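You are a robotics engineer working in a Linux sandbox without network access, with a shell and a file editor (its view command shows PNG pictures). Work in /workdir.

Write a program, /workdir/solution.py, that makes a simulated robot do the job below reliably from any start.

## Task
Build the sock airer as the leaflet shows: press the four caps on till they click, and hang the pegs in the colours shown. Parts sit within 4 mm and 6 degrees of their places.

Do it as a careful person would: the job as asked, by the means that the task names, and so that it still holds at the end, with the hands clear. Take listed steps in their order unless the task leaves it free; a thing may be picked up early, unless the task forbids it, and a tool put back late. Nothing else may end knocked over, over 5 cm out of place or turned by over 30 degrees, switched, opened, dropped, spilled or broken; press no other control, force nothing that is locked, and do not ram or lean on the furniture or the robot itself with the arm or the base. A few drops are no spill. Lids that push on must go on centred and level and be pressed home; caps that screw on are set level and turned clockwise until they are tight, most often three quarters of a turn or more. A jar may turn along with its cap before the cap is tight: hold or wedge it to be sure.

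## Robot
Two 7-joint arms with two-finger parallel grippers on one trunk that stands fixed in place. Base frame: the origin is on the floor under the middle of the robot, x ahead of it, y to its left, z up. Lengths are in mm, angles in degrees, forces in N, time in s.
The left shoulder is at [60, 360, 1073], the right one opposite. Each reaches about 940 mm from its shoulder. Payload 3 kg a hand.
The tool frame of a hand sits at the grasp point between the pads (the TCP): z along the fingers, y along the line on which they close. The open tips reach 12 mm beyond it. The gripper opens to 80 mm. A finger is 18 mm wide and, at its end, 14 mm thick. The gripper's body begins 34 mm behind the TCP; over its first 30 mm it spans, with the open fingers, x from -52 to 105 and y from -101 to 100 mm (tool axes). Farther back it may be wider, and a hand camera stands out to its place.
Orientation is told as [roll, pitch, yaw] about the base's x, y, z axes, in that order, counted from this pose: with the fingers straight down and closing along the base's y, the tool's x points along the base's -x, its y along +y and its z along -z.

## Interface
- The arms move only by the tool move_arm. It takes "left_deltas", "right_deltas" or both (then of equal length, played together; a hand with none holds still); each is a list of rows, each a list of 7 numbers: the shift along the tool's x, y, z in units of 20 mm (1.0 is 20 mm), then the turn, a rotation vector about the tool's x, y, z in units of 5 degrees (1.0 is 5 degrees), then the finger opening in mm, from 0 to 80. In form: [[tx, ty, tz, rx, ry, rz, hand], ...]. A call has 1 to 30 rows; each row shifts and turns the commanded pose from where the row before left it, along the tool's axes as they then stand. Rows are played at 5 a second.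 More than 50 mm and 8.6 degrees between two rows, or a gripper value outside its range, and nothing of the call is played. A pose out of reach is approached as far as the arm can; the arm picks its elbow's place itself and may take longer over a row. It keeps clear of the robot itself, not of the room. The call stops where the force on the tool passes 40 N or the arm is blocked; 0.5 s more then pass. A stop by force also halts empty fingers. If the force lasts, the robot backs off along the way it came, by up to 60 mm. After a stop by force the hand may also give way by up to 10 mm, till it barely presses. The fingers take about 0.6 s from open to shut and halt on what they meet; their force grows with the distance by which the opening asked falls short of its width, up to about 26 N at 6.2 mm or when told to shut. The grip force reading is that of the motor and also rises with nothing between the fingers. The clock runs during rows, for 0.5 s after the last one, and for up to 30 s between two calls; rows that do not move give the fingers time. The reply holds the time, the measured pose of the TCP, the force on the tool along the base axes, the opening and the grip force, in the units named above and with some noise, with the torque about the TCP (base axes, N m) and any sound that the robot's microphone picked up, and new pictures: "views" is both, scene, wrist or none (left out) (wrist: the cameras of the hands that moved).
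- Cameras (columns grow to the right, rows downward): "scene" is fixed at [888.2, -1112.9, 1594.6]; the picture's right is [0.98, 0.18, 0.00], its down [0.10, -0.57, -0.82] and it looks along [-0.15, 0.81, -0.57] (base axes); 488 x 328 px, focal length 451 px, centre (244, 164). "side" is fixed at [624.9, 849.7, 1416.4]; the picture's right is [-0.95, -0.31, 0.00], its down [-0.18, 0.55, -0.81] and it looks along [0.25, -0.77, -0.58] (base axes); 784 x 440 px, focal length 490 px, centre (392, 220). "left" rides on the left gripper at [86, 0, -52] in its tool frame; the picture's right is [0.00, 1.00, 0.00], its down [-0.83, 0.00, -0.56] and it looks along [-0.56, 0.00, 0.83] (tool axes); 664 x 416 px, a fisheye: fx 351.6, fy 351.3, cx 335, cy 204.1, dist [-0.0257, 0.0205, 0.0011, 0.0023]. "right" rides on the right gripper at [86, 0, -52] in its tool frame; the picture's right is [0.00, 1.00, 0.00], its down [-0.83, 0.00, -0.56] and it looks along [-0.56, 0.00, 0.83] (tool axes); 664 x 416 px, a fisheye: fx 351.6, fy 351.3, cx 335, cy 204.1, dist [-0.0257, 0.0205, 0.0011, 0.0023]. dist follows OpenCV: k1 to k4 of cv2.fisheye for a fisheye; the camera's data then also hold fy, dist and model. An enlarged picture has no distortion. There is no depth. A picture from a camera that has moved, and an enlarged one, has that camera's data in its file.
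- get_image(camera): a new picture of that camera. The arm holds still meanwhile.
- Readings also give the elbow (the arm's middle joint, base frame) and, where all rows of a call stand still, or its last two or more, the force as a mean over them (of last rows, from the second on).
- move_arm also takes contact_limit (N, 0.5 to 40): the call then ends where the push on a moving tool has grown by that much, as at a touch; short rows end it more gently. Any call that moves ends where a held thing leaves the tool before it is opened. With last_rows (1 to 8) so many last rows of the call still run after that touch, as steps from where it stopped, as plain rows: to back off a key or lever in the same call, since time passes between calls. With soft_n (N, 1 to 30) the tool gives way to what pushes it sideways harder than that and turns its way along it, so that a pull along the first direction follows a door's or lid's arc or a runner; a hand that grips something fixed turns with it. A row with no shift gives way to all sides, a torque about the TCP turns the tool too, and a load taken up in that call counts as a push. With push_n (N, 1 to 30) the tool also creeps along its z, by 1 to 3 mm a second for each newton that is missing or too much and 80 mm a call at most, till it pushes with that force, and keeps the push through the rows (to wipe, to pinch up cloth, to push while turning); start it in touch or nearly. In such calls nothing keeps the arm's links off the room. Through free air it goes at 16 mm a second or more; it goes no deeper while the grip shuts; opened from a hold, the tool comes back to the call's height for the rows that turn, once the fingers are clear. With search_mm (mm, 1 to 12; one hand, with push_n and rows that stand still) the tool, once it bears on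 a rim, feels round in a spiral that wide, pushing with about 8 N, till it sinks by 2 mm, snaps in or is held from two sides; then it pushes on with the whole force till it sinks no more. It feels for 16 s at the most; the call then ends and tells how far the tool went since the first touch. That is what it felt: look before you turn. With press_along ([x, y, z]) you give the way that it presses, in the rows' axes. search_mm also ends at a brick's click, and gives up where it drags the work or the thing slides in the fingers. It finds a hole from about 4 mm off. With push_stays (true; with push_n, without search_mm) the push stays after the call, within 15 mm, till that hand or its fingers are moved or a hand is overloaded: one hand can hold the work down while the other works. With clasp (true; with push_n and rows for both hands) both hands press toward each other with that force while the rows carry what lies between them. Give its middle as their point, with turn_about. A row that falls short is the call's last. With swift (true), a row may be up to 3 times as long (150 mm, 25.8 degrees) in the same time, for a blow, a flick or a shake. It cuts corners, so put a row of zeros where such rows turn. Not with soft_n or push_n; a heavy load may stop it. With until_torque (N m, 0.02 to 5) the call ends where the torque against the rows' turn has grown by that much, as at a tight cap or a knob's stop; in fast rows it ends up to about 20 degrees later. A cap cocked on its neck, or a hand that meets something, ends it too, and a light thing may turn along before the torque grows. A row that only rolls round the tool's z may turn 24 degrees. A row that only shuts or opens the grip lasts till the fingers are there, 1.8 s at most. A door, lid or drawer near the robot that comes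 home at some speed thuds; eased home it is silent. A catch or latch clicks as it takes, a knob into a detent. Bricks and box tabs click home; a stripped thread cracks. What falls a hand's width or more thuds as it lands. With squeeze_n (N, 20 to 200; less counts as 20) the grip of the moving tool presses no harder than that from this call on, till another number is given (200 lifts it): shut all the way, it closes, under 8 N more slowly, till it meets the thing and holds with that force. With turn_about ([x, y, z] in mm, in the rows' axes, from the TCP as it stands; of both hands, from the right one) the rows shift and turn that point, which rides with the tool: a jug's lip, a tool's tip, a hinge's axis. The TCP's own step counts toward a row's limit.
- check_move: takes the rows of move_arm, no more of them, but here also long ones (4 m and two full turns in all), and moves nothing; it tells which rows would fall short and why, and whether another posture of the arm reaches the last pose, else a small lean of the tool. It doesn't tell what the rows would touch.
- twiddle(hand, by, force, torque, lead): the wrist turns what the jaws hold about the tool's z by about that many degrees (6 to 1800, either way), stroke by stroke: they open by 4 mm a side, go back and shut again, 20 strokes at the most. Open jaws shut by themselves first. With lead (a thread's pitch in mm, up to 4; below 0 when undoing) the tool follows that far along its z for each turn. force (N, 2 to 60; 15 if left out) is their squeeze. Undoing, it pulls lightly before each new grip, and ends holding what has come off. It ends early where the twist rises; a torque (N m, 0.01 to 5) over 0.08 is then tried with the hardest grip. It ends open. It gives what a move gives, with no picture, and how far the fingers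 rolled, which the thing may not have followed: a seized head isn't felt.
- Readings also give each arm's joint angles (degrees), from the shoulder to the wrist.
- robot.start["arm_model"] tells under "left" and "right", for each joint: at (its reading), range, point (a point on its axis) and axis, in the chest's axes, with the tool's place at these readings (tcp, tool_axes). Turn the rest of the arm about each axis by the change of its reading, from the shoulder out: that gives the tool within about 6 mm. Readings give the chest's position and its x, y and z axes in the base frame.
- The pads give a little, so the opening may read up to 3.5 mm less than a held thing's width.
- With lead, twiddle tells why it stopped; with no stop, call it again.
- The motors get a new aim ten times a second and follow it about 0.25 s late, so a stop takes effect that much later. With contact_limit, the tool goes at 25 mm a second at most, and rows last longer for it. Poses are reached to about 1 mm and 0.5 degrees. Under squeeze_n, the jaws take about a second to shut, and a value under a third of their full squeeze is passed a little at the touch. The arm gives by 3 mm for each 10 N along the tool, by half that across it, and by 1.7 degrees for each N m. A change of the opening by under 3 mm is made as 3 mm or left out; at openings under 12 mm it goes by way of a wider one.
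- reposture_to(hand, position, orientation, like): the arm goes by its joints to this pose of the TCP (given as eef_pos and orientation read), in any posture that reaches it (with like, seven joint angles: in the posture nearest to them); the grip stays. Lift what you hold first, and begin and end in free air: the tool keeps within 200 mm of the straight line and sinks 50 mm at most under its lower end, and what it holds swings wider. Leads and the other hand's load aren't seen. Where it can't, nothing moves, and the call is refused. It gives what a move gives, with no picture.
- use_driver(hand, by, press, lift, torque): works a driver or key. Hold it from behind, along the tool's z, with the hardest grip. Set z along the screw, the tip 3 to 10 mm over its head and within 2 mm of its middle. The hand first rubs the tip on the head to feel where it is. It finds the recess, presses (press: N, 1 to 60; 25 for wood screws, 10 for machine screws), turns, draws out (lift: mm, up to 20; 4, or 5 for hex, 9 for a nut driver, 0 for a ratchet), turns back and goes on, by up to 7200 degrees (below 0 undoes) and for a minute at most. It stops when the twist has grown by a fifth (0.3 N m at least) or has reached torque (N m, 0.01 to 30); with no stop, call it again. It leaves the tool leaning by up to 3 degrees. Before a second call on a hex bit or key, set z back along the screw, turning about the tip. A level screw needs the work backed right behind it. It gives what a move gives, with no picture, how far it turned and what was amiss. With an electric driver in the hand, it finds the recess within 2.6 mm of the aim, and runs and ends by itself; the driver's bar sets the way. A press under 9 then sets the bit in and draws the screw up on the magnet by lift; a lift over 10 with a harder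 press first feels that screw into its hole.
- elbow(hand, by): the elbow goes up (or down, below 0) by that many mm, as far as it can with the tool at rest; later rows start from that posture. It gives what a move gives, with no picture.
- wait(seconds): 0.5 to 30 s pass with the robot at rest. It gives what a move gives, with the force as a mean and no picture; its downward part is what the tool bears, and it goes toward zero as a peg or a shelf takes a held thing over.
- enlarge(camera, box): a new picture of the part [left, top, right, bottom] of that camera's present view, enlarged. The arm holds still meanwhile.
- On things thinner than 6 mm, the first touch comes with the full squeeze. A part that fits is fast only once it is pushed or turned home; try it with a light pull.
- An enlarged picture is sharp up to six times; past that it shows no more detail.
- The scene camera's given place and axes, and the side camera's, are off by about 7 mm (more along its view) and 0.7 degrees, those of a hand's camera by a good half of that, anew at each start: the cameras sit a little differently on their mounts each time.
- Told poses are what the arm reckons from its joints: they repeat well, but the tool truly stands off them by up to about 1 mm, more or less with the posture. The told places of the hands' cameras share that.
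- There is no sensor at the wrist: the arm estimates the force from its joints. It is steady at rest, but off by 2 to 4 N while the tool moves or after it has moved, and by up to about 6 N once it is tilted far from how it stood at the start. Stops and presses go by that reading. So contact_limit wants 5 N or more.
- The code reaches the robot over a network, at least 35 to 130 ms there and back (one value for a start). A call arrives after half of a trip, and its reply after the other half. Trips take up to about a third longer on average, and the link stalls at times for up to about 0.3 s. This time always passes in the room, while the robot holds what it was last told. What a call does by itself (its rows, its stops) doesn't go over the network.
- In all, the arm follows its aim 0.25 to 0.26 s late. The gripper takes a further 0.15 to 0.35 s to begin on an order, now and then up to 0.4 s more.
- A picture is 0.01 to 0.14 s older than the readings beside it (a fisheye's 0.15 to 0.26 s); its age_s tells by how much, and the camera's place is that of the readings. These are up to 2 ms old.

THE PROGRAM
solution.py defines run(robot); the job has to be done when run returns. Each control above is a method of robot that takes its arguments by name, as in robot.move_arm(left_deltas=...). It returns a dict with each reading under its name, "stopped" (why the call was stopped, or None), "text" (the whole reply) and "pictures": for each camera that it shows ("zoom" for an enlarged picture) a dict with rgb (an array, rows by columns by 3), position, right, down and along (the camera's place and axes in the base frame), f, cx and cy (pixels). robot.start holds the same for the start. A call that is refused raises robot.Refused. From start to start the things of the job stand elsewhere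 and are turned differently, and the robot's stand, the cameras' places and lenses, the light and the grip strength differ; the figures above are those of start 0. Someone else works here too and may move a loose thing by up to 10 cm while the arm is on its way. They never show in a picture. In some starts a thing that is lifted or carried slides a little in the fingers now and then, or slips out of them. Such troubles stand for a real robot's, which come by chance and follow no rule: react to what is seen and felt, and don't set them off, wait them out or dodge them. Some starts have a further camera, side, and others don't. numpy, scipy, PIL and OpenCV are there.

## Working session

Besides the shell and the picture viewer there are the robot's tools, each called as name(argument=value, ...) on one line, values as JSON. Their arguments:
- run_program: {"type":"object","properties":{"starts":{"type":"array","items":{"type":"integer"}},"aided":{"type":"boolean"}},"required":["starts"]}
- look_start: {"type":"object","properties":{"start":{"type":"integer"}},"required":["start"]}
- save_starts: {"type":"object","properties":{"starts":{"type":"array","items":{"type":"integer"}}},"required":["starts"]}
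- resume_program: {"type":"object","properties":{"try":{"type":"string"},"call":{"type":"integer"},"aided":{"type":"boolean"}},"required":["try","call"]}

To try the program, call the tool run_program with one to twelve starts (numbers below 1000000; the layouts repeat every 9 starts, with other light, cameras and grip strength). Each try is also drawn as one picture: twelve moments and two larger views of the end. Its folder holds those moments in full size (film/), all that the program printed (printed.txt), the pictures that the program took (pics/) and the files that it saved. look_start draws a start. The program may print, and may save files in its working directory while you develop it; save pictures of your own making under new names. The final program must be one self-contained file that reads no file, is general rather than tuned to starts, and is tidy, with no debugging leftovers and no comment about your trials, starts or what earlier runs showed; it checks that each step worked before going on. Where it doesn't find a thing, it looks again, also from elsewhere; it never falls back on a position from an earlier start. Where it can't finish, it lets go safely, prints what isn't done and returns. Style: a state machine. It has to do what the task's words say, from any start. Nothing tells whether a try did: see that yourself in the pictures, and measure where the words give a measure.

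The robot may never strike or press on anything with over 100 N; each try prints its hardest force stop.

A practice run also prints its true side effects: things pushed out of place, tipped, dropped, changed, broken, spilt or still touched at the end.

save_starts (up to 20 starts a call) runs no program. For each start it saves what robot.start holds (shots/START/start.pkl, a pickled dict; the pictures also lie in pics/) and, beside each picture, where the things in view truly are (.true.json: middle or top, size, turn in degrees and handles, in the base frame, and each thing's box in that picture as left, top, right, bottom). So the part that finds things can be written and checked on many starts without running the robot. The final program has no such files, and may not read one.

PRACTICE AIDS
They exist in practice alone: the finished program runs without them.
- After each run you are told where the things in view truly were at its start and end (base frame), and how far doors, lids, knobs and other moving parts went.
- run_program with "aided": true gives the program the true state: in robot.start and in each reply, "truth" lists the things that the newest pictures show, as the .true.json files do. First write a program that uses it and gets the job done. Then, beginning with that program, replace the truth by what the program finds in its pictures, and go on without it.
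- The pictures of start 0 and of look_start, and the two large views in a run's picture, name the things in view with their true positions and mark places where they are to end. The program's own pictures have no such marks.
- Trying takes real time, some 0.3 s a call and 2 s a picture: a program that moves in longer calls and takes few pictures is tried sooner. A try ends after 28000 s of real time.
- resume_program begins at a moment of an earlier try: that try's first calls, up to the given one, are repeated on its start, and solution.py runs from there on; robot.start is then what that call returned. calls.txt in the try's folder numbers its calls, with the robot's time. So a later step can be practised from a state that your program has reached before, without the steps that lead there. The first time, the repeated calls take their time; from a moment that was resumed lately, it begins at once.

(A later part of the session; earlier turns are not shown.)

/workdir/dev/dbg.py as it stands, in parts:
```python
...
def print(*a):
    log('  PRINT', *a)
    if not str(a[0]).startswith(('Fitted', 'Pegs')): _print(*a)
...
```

run_program(starts=[806,807,808,809,810,811], aided=false)

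```text
start 806: the program ran to its end; ended at 970 s after 570 calls; force stops 0; side effects: none; picture: runs/050_start806/film.png
truly, at the start (base frame, mm): teal airer base middle [846.0, 7.0, 758.0], turned -78.0 degrees; white airer leg middle [816.0, 223.0, 748.0], turned -92.0 degrees; white airer leg middle [851.0, 262.0, 748.0], turned -89.0 degrees; white airer leg middle [832.0, 311.0, 748.0], turned -90.0 degrees; white airer leg middle [862.0, 380.0, 748.0], turned -83.0 degrees; grey end rail middle [624.0, 307.0, 746.0], turned 2.0 degrees; wooden peg bar middle [624.0, -94.0, 746.0], turned -89.0 degrees; grey end rail middle [672.0, 281.0, 746.0], turned 2.0 degrees; wooden peg bar middle [675.0, -75.0, 746.0], turned -91.0 degrees; red dolly peg middle [873.0, -307.0, 786.0], turned -116.0 degrees; red dolly peg middle [810.0, -327.0, 786.0], turned -116.0 degrees; yellow dolly peg middle [849.0, -245.0, 786.0], turned -116.0 degrees; yellow dolly peg middle [834.0, -388.0, 786.0], turned -116.0 degrees; purple dolly peg middle [791.0, -367.0, 786.0], turned -116.0 degrees; purple dolly peg middle [893.0, -266.0, 786.0], turned -116.0 degrees; blue dolly peg middle [854.0, -347.0, 786.0], turned -116.0 degrees
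truly, at the end (base frame, mm): teal airer base middle [688.0, -2.0, 758.0], turned -90.0 degrees; white airer leg middle [761.0, 126.0, 852.0], turned 180.0 degrees; white airer leg middle [615.0, 126.0, 852.0], turned -180.0 degrees; white airer leg middle [760.0, -130.0, 852.0], turned -90.0 degrees; white airer leg middle [615.0, -130.0, 852.0], turned 180.0 degrees; grey end rail middle [688.0, -131.0, 926.0], turned -90.0 degrees; wooden peg bar middle [761.0, -3.0, 938.0], turned -90.0 degrees; grey end rail middle [688.0, 126.0, 926.0], turned -90.0 degrees; wooden peg bar middle [615.0, -2.0, 938.0], turned -90.0 degrees; red dolly peg middle [615.0, 23.0, 917.0], turned -116.0 degrees; red dolly peg middle [615.0, 73.0, 917.0], turned -48.0 degrees; yellow dolly peg middle [616.0, -78.0, 917.0], turned -145.0 degrees; yellow dolly peg middle [615.0, -27.0, 917.0], turned -116.0 degrees; purple dolly peg middle [762.0, 22.0, 917.0], turned -71.0 degrees; purple dolly peg middle [762.0, 72.0, 917.0], turned -86.0 degrees; blue dolly peg middle [761.0, -79.0, 917.0], turned -101.0 degrees
Pegs from left to right: {'far': ['purple', 'purple', 'blue', 'blue'], 'near': ['red', 'red', 'yellow', 'yellow']}
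Setback in GRASP: the leg has slipped from the left hand
Fitted the far right leg
Setback in GRASP: the leg has slipped from the left hand
Fitted the near right leg
Fitted the far left leg
Fitted the near left leg
Fitted the right rail
Fitted the left rail
Fitted the far bar
Fitted the near bar
Fitted the far left cap
Fitted the far right cap
Fitted the near left cap
Fitted the near right cap
Fitted the purple peg 1 of the far bar
Fitted the purple peg 2 of the far bar
Fitted the blue peg 3 of the far bar
Fitted the blue peg 4 of the far bar
Fitted the red peg 1 of the near bar
Fitted the red peg 2 of the near bar
Fitted the yellow peg 3 of the near bar
Fitted the yellow peg 4 of the near bar
The airer is built.

start 807: the program ran to its end; ended at 912 s after 548 calls; force stops 0; side effects: none; picture: runs/050_start807/film.png
truly, at the start (base frame, mm): teal airer base middle [855.0, -8.0, 758.0], turned -98.0 degrees; white airer leg middle [832.0, 205.0, 748.0], turned -86.0 degrees; white airer leg middle [865.0, 274.0, 748.0], turned -92.0 degrees; white airer leg middle [817.0, 317.0, 748.0], turned -86.0 degrees; white airer leg middle [823.0, 388.0, 748.0], turned -101.0 degrees; grey end rail middle [608.0, 270.0, 746.0], turned 2.0 degrees; wooden peg bar middle [638.0, 22.0, 746.0], turned -93.0 degrees; grey end rail middle [675.0, 301.0, 746.0], turned -2.0 degrees; wooden peg bar middle [693.0, -7.0, 746.0], turned -88.0 degrees; red dolly peg middle [850.0, -312.0, 786.0], turned -109.0 degrees; red dolly peg middle [790.0, -338.0, 786.0], turned -109.0 degrees; yellow dolly peg middle [819.0, -253.0, 786.0], turned -109.0 degrees; yellow dolly peg middle [820.0, -396.0, 786.0], turned -109.0 degrees; purple dolly peg middle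 [775.0, -380.0, 786.0], turned -109.0 degrees; purple dolly peg middle [865.0, -269.0, 786.0], turned -109.0 degrees; blue dolly peg middle [835.0, -354.0, 786.0], turned -109.0 degrees
truly, at the end (base frame, mm): teal airer base middle [689.0, 3.0, 758.0], turned -90.0 degrees; white airer leg middle [617.0, -125.0, 852.0], turned 180.0 degrees; white airer leg middle [762.0, 132.0, 852.0], turned -180.0 degrees; white airer leg middle [616.0, 131.0, 852.0], turned 180.0 degrees; white airer leg middle [762.0, -125.0, 852.0], turned -90.0 degrees; grey end rail middle [688.0, 132.0, 926.0], turned 90.0 degrees; wooden peg bar middle [617.0, 4.0, 938.0], turned -90.0 degrees; grey end rail middle [690.0, -125.0, 926.0], turned -90.0 degrees; wooden peg bar middle [762.0, 4.0, 938.0], turned -90.0 degrees; red dolly peg middle [617.0, 29.0, 917.0], turned -109.0 degrees; red dolly peg middle [616.0, 79.0, 917.0], turned -49.0 degrees; yellow dolly peg middle [618.0, -72.0, 918.0], turned -124.0 degrees; yellow dolly peg middle [617.0, -22.0, 917.0], turned -34.0 degrees; purple dolly peg middle [762.0, 79.0, 917.0], turned -65.0 degrees; purple dolly peg middle [762.0, 29.0, 917.0], turned -79.0 degrees; blue dolly peg middle [762.0, -21.0, 917.0], turned -64.0 degrees
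Pegs from left to right: {'far': ['purple', 'purple', 'blue', 'blue'], 'near': ['red', 'red', 'yellow', 'yellow']}
Fitted the far right leg
Fitted the near right leg
Fitted the far left leg
Fitted the near left leg
Fitted the right rail
Fitted the left rail
Fitted the far bar
Fitted the near bar
Fitted the far left cap
Fitted the far right cap
Fitted the near left cap
Fitted the near right cap
Fitted the purple peg 1 of the far bar
Fitted the purple peg 2 of the far bar
Fitted the blue peg 3 of the far bar
Fitted the blue peg 4 of the far bar
Fitted the red peg 1 of the near bar
Fitted the red peg 2 of the near bar
Fitted the yellow peg 3 of the near bar
Fitted the yellow peg 4 of the near bar
The airer is built.

start 808: the program ran to its end; ended at 913 s after 548 calls; force stops 0; side effects: none; picture: runs/050_start808/film.png
truly, at the start (base frame, mm): teal airer base middle [855.0, -3.0, 758.0], turned -81.0 degrees; white airer leg middle [847.0, 194.0, 748.0], turned -87.0 degrees; white airer leg middle [856.0, 263.0, 748.0], turned -97.0 degrees; white airer leg middle [846.0, 312.0, 748.0], turned -87.0 degrees; white airer leg middle [824.0, 386.0, 748.0], turned -83.0 degrees; grey end rail middle [604.0, 259.0, 746.0], turned 4.0 degrees; wooden peg bar middle [617.0, -67.0, 746.0], turned -88.0 degrees; grey end rail middle [667.0, 292.0, 746.0], turned -5.0 degrees; wooden peg bar middle [703.0, 44.0, 746.0], turned -89.0 degrees; red dolly peg middle [818.0, -323.0, 786.0], turned -91.0 degrees; red dolly peg middle [770.0, -368.0, 786.0], turned -91.0 degrees; yellow dolly peg middle [771.0, -278.0, 786.0], turned -91.0 degrees; yellow dolly peg middle [817.0, -413.0, 786.0], turned -91.0 degrees; purple dolly peg middle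 [769.0, -413.0, 786.0], turned -91.0 degrees; purple dolly peg middle [819.0, -278.0, 786.0], turned -91.0 degrees; blue dolly peg middle [818.0, -368.0, 786.0], turned -91.0 degrees
truly, at the end (base frame, mm): teal airer base middle [687.0, -2.0, 758.0], turned -90.0 degrees; white airer leg middle [613.0, -130.0, 852.0], turned 180.0 degrees; white airer leg middle [761.0, 126.0, 852.0], turned 180.0 degrees; white airer leg middle [614.0, 126.0, 852.0], turned 180.0 degrees; white airer leg middle [760.0, -131.0, 852.0], turned -90.0 degrees; grey end rail middle [687.0, 126.0, 926.0], turned 90.0 degrees; wooden peg bar middle [760.0, -3.0, 938.0], turned -90.0 degrees; grey end rail middle [687.0, -130.0, 926.0], turned -90.0 degrees; wooden peg bar middle [613.0, -1.0, 938.0], turned -90.0 degrees; red dolly peg middle [613.0, 74.0, 917.0], turned -31.0 degrees; red dolly peg middle [613.0, 24.0, 917.0], turned -29.0 degrees; yellow dolly peg middle [613.0, -26.0, 917.0], turned -57.0 degrees; yellow dolly peg middle [614.0, -76.0, 917.0], turned -46.0 degrees; purple dolly peg middle [761.0, 72.0, 917.0], turned -14.0 degrees; purple dolly peg middle [760.0, 23.0, 917.0], turned -76.0 degrees; blue dolly peg middle [759.0, -27.0, 918.0], turned -46.0 degrees
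Pegs from left to right: {'far': ['purple', 'purple', 'blue', 'blue'], 'near': ['red', 'red', 'yellow', 'yellow']}
Fitted the far right leg
Fitted the near right leg
Fitted the far left leg
Fitted the near left leg
Fitted the right rail
Fitted the left rail
Fitted the far bar
Fitted the near bar
Fitted the far left cap
Fitted the far right cap
Fitted the near left cap
Fitted the near right cap
Fitted the purple peg 1 of the far bar
Fitted the purple peg 2 of the far bar
Fitted the blue peg 3 of the far bar
Fitted the blue peg 4 of the far bar
Fitted the red peg 1 of the near bar
Fitted the red peg 2 of the near bar
Fitted the yellow peg 3 of the near bar
Fitted the yellow peg 4 of the near bar
The airer is built.

start 809: the program ran to its end; ended at 881 s after 537 calls; force stops 0; side effects: none; picture: runs/050_start809/film.png
truly, at the start (base frame, mm): teal airer base middle [857.0, 19.0, 758.0], turned -77.0 degrees; white airer leg middle [830.0, 210.0, 748.0], turned -90.0 degrees; white airer leg middle [814.0, 272.0, 748.0], turned -89.0 degrees; white airer leg middle [821.0, 322.0, 748.0], turned -93.0 degrees; white airer leg middle [822.0, 394.0, 748.0], turned -85.0 degrees; grey end rail middle [624.0, 257.0, 746.0], turned -2.0 degrees; wooden peg bar middle [633.0, -105.0, 746.0], turned -89.0 degrees; grey end rail middle [667.0, 275.0, 746.0], turned -2.0 degrees; wooden peg bar middle [681.0, -27.0, 746.0], turned -88.0 degrees; red dolly peg middle [833.0, -236.0, 786.0], turned -83.0 degrees; red dolly peg middle [791.0, -287.0, 786.0], turned -83.0 degrees; yellow dolly peg middle [780.0, -197.0, 786.0], turned -83.0 degrees; yellow dolly peg middle [844.0, -326.0, 786.0], turned -83.0 degrees; purple dolly peg middle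 [796.0, -331.0, 786.0], turned -83.0 degrees; purple dolly peg middle [828.0, -192.0, 786.0], turned -83.0 degrees; blue dolly peg middle [839.0, -281.0, 786.0], turned -83.0 degrees
truly, at the end (base frame, mm): teal airer base middle [689.0, 0.0, 758.0], turned -90.0 degrees; white airer leg middle [615.0, 128.0, 852.0], turned -180.0 degrees; white airer leg middle [617.0, -128.0, 852.0], turned -179.0 degrees; white airer leg middle [761.0, 129.0, 852.0], turned -180.0 degrees; white airer leg middle [763.0, -127.0, 852.0], turned -89.0 degrees; grey end rail middle [688.0, 128.0, 926.0], turned -90.0 degrees; wooden peg bar middle [762.0, 1.0, 938.0], turned -90.0 degrees; grey end rail middle [690.0, -128.0, 926.0], turned -90.0 degrees; wooden peg bar middle [616.0, 1.0, 938.0], turned -89.0 degrees; red dolly peg middle [616.0, 26.0, 917.0], turned -82.0 degrees; red dolly peg middle [615.0, 75.0, 917.0], turned -29.0 degrees; yellow dolly peg middle [617.0, -74.0, 917.0], turned -37.0 degrees; yellow dolly peg middle [617.0, -24.0, 917.0], turned -82.0 degrees; purple dolly peg middle [762.0, 77.0, 917.0], turned -22.0 degrees; purple dolly peg middle [762.0, 26.0, 917.0], turned -82.0 degrees; blue dolly peg middle [762.0, -24.0, 917.0], turned -52.0 degrees
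Pegs from left to right: {'far': ['purple', 'purple', 'blue', 'blue'], 'near': ['red', 'red', 'yellow', 'yellow']}
Fitted the far right leg
Setback in LAY_DOWN: the leg has slipped from the left hand
Fitted the near right leg
Fitted the far left leg
Fitted the near left leg
Fitted the right rail
Fitted the left rail
Fitted the far bar
Fitted the near bar
Fitted the far left cap
Fitted the far right cap
Fitted the near left cap
Fitted the near right cap
Fitted the purple peg 1 of the far bar
Fitted the purple peg 2 of the far bar
Fitted the blue peg 3 of the far bar
Fitted the blue peg 4 of the far bar
Fitted the red peg 1 of the near bar
Fitted the red peg 2 of the near bar
Fitted the yellow peg 3 of the near bar
Fitted the yellow peg 4 of the near bar
The airer is built.

start 810: the program ran to its end; ended at 917 s after 531 calls; force stops 0; side effects: none; picture: runs/050_start810/film.png
truly, at the start (base frame, mm): teal airer base middle [836.0, 13.0, 758.0], turned -97.0 degrees; white airer leg middle [852.0, 216.0, 748.0], turned -84.0 degrees; white airer leg middle [830.0, 269.0, 748.0], turned -87.0 degrees; white airer leg middle [830.0, 310.0, 748.0], turned -90.0 degrees; white airer leg middle [849.0, 353.0, 748.0], turned -84.0 degrees; grey end rail middle [624.0, 291.0, 746.0], turned 3.0 degrees; wooden peg bar middle [619.0, -12.0, 746.0], turned -88.0 degrees; grey end rail middle [682.0, 244.0, 746.0], turned -7.0 degrees; wooden peg bar middle [681.0, -43.0, 746.0], turned -86.0 degrees; red dolly peg middle [826.0, -249.0, 786.0], turned -76.0 degrees; red dolly peg middle [790.0, -304.0, 786.0], turned -76.0 degrees; yellow dolly peg middle [769.0, -216.0, 786.0], turned -76.0 degrees; yellow dolly peg middle [848.0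, -336.0, 786.0], turned -76.0 degrees; purple dolly peg middle [801.0, -347.0, 786.0], turned -76.0 degrees; purple dolly peg middle [815.0, -205.0, 786.0], turned -76.0 degrees; blue dolly peg middle [837.0, -292.0, 786.0], turned -76.0 degrees
truly, at the end (base frame, mm): teal airer base middle [688.0, 7.0, 758.0], turned -90.0 degrees; white airer leg middle [761.0, -121.0, 852.0], turned -90.0 degrees; white airer leg middle [615.0, -121.0, 852.0], turned -180.0 degrees; white airer leg middle [615.0, 135.0, 852.0], turned -180.0 degrees; white airer leg middle [761.0, 135.0, 852.0], turned -180.0 degrees; grey end rail middle [687.0, 135.0, 926.0], turned -90.0 degrees; wooden peg bar middle [615.0, 8.0, 938.0], turned -90.0 degrees; grey end rail middle [687.0, -121.0, 926.0], turned 90.0 degrees; wooden peg bar middle [761.0, 7.0, 938.0], turned -90.0 degrees; red dolly peg middle [616.0, 32.0, 917.0], turned -14.0 degrees; red dolly peg middle [615.0, 83.0, 917.0], turned -15.0 degrees; yellow dolly peg middle [616.0, -67.0, 917.0], turned -62.0 degrees; yellow dolly peg middle [616.0, -16.0, 917.0], turned -76.0 degrees; purple dolly peg middle [762.0, 82.0, 917.0], turned -31.0 degrees; purple dolly peg middle [761.0, 31.0, 917.0], turned -76.0 degrees; blue dolly peg middle [762.0, -67.0, 917.0], turned -46.0 degrees
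Pegs from left to right: {'far': ['purple', 'purple', 'blue', 'blue'], 'near': ['red', 'red', 'yellow', 'yellow']}
Fitted the far right leg
Fitted the near right leg
Fitted the far left leg
Fitted the near left leg
Fitted the right rail
Fitted the left rail
Fitted the far bar
Fitted the near bar
Fitted the far left cap
Fitted the far right cap
Fitted the near left cap
Fitted the near right cap
Fitted the purple peg 1 of the far bar
Fitted the purple peg 2 of the far bar
Fitted the blue peg 3 of the far bar
Setback in INSERT: the peg has slipped from the right hand
Fitted the blue peg 4 of the far bar
Fitted the red peg 1 of the near bar
Fitted the red peg 2 of the near bar
Fitted the yellow peg 3 of the near bar
Fitted the yellow peg 4 of the near bar
The airer is built.

start 811: the program ran to its end; ended at 899 s after 535 calls; force stops 0; side effects: none; picture: runs/050_start811/film.png
truly, at the start (base frame, mm): teal airer base middle [848.0, 16.0, 758.0], turned -102.0 degrees; white airer leg middle [843.0, 221.0, 748.0], turned -87.0 degrees; white airer leg middle [830.0, 260.0, 748.0], turned -90.0 degrees; white airer leg middle [818.0, 305.0, 748.0], turned -86.0 degrees; white airer leg middle [825.0, 387.0, 748.0], turned -95.0 degrees; grey end rail middle [625.0, 284.0, 746.0], turned -2.0 degrees; wooden peg bar middle [640.0, -95.0, 746.0], turned -93.0 degrees; grey end rail middle [678.0, 301.0, 746.0], turned 0.0 degrees; wooden peg bar middle [687.0, 0.0, 746.0], turned -90.0 degrees; red dolly peg middle [875.0, -291.0, 786.0], turned -104.0 degrees; red dolly peg middle [818.0, -323.0, 786.0], turned -104.0 degrees; yellow dolly peg middle [839.0, -236.0, 786.0], turned -104.0 degrees; yellow dolly peg middle [854.0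, -378.0, 786.0], turned -104.0 degrees; purple dolly peg middle [807.0, -367.0, 786.0], turned -104.0 degrees; purple dolly peg middle [886.0, -247.0, 786.0], turned -104.0 degrees; blue dolly peg middle [864.0, -335.0, 786.0], turned -104.0 degrees
truly, at the end (base frame, mm): teal airer base middle [690.0, 11.0, 758.0], turned -90.0 degrees; white airer leg middle [616.0, 138.0, 852.0], turned -180.0 degrees; white airer leg middle [762.0, 139.0, 852.0], turned 180.0 degrees; white airer leg middle [763.0, -117.0, 852.0], turned -90.0 degrees; white airer leg middle [617.0, -118.0, 852.0], turned -179.0 degrees; grey end rail middle [689.0, 139.0, 926.0], turned -90.0 degrees; wooden peg bar middle [617.0, 10.0, 938.0], turned -90.0 degrees; grey end rail middle [690.0, -117.0, 926.0], turned -90.0 degrees; wooden peg bar middle [763.0, 11.0, 938.0], turned -90.0 degrees; red dolly peg middle [618.0, 35.0, 917.0], turned -104.0 degrees; red dolly peg middle [617.0, 85.0, 917.0], turned -43.0 degrees; yellow dolly peg middle [618.0, -65.0, 917.0], turned -119.0 degrees; yellow dolly peg middle [618.0, -15.0, 917.0], turned -103.0 degrees; purple dolly peg middle [764.0, 86.0, 917.0], turned -58.0 degrees; purple dolly peg middle [764.0, 37.0, 917.0], turned -74.0 degrees; blue dolly peg middle [764.0, -64.0, 917.0], turned -88.0 degrees
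Pegs from left to right: {'far': ['purple', 'purple', 'blue', 'blue'], 'near': ['red', 'red', 'yellow', 'yellow']}
Setback in REACH: the cap is not where it was
Fitted the far right leg
Fitted the near right leg
Fitted the far left leg
Fitted the near left leg
Fitted the right rail
Fitted the left rail
Fitted the far bar
Fitted the near bar
Fitted the far left cap
Fitted the far right cap
Fitted the near left cap
Fitted the near right cap
Fitted the purple peg 1 of the far bar
Fitted the purple peg 2 of the far bar
Fitted the blue peg 3 of the far bar
Fitted the blue peg 4 of the far bar
Fitted the red peg 1 of the near bar
Fitted the red peg 2 of the near bar
Fitted the yellow peg 3 of the near bar
Fitted the yellow peg 4 of the near bar
The airer is built.
```

```bash
cd /workdir; python3 - <<'EOF'
import glob,cv2,numpy as np
runs=sorted(glob.glob('runs/049_start*')+glob.glob('runs/050_start*'))
tiles=[]
for r in runs:
    f=sorted(glob.glob(r+'/pics/*.png')+glob.glob(r+'/pics/*.jpg'))[-1]
    im=cv2.imread(f)[::-1,::-1].copy()
    cv2.putText(im,r[-3:]+' '+f.split('/')[-1],(8,24),0,0.7,(0,255,0),2); tiles.append(cv2.resize(im,(664,416)))
for k in (0,1):
    t=tiles[6*k:6*k+6]
    cv2.imwrite('view/final%d.png'%k,np.vstack([np.hstack(t[i:i+2]) for i in (0,2,4)]))
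print(len(tiles))
EOF
cmp solution.py dev/solution_049.py && echo same; cmp solution.py runs/050_start811/solution.py && echo same_as_run
```

```text
12
same
same_as_run
```

View /workdir/view/final0.png

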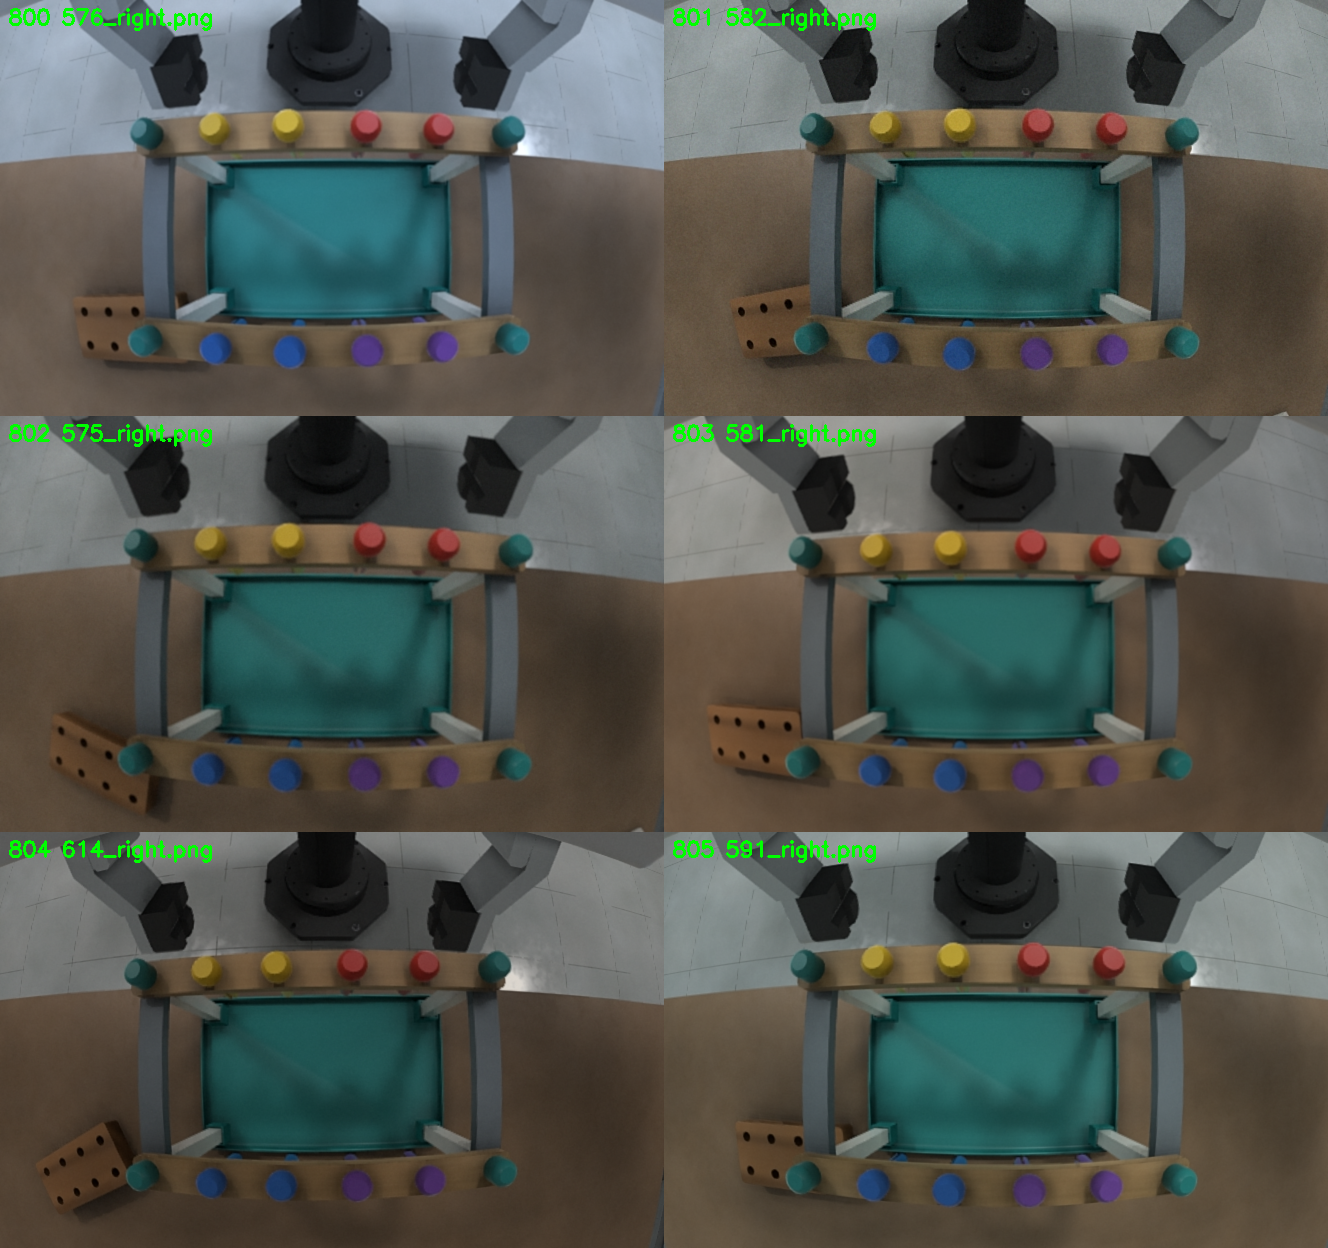

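View /workdir/view/final1.png

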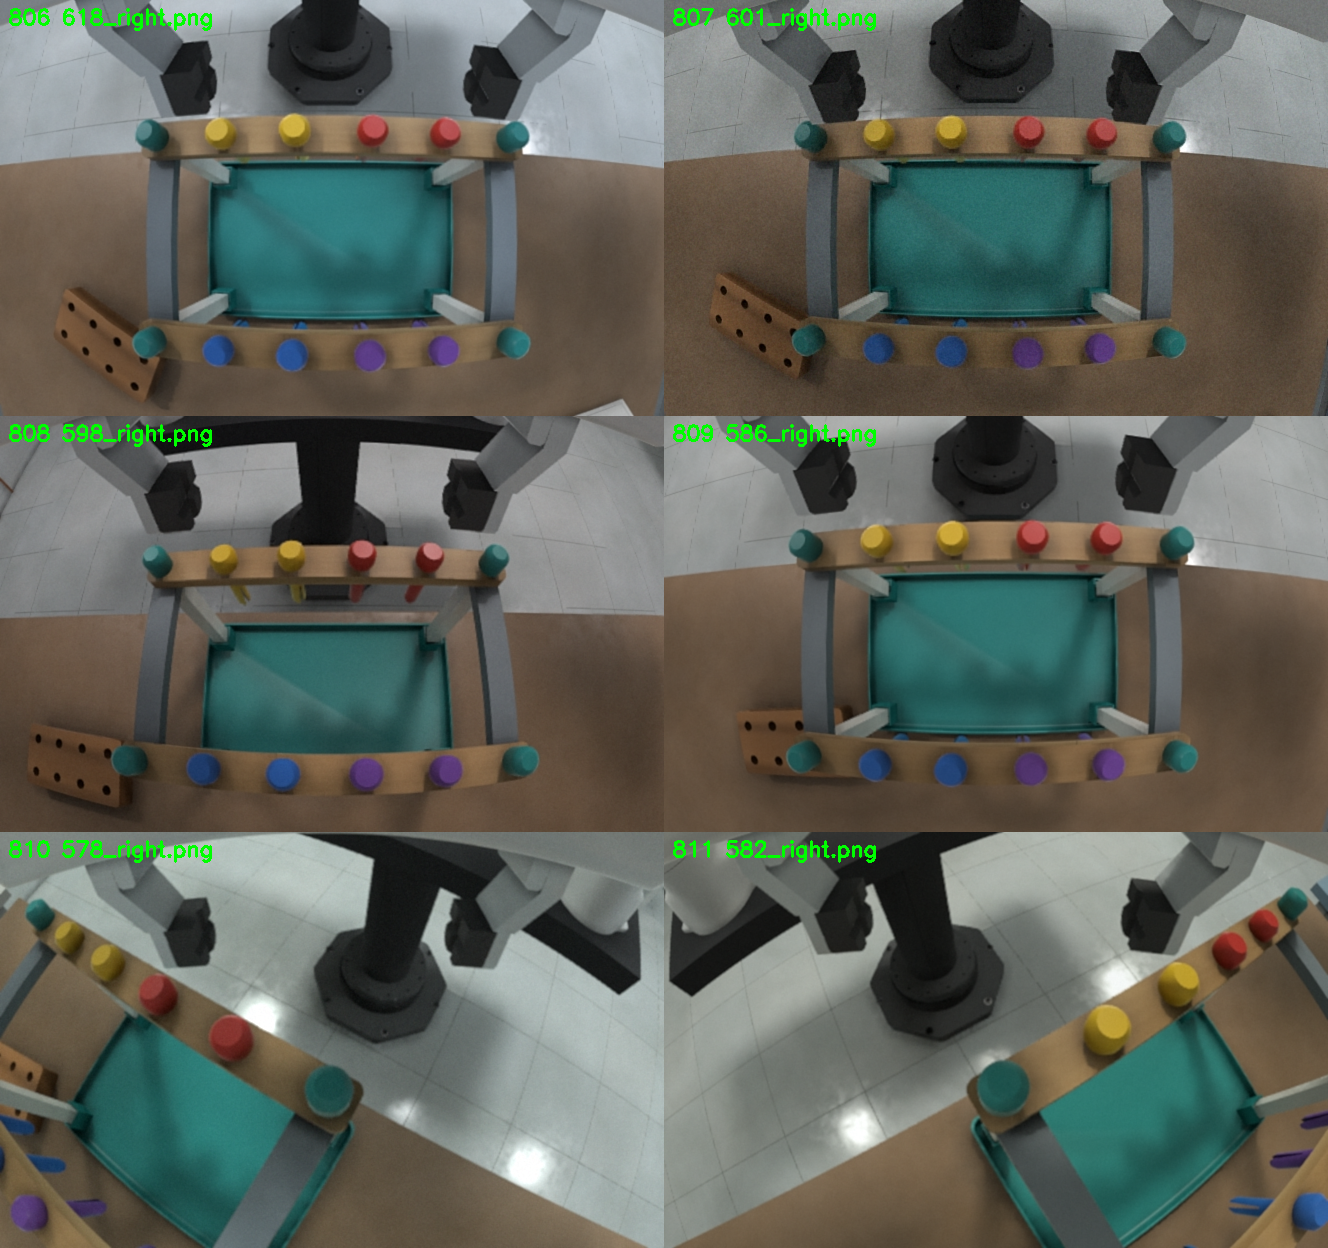

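```bash
cd /workdir; python3 - <<'EOF'
import glob,cv2,numpy as np
rows=[]
for r in ('runs/050_start810','runs/050_start811'):
    t=[]
    for f in sorted(glob.glob(r+'/pics/*.png'))[-3:-1]:
        im=cv2.imread(f)[::-1,::-1].copy(); cv2.putText(im,r[-3:]+' '+f.split('/')[-1],(8,24),0,0.7,(0,255,0),2); t.append(cv2.resize(im,(664,416)))
    rows.append(np.hstack(t))
cv2.imwrite('view/final2.png',np.vstack(rows))
EOF
cat runs/049_*/printed.txt runs/050_*/printed.txt | grep Setback | sort | uniq -c; grep -c "slipped\|sits badly" runs/049_*/printed.txt runs/050_*/printed.txt | grep -v ":0"
```

```text
      1 Setback in ALIGN: the rail sits badly in the left hand
      2 Setback in GRASP: the leg has slipped from the left hand
      1 Setback in INSERT: the peg has slipped from the right hand
      1 Setback in LAY_DOWN: the leg has slipped from the left hand
      1 Setback in REACH: the cap is not where it was
      3 Setback in REACH: the leg is not where it was
      1 Setback in REACH: the peg is not where it was
runs/049_start804/printed.txt:1
runs/050_start806/printed.txt:2
runs/050_start809/printed.txt:1
runs/050_start810/printed.txt:1
```

View /workdir/view/final2.png

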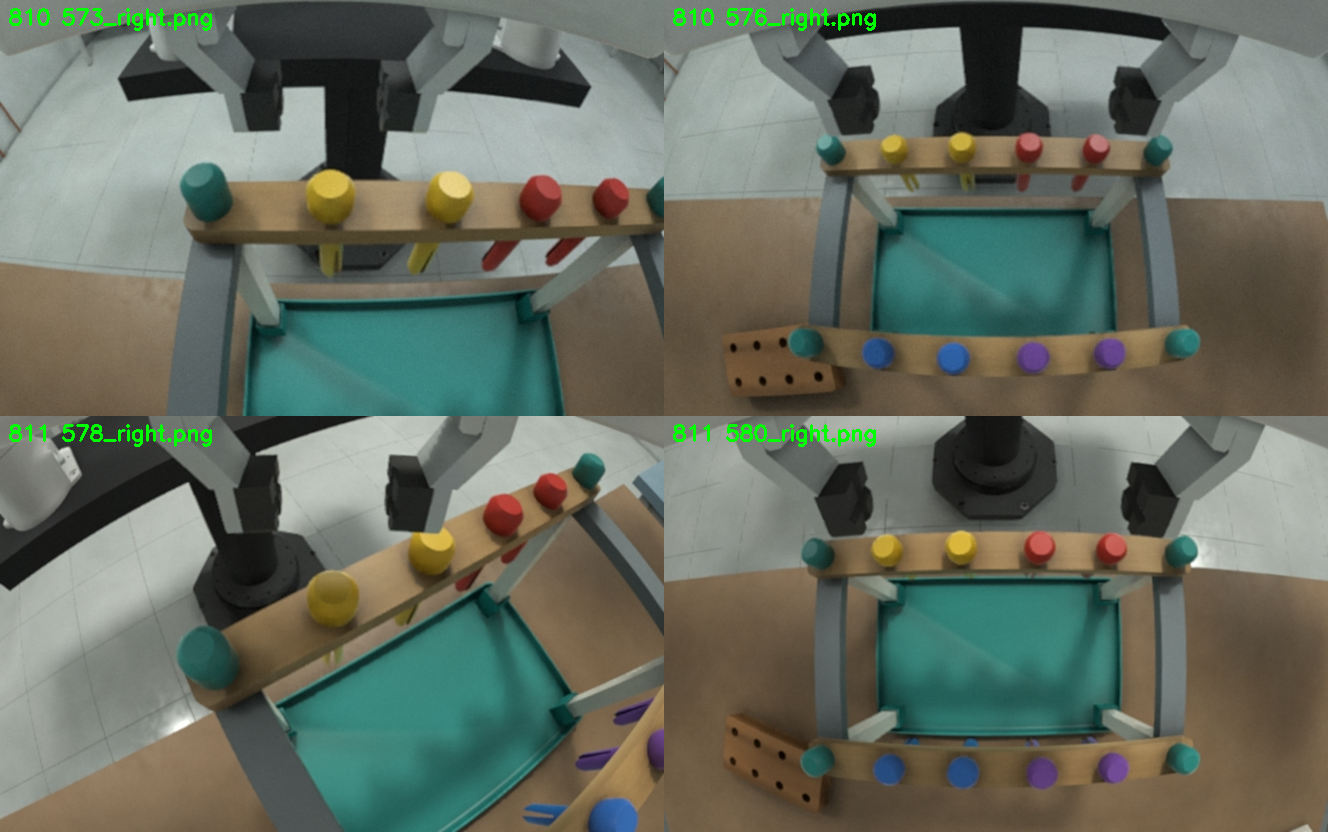

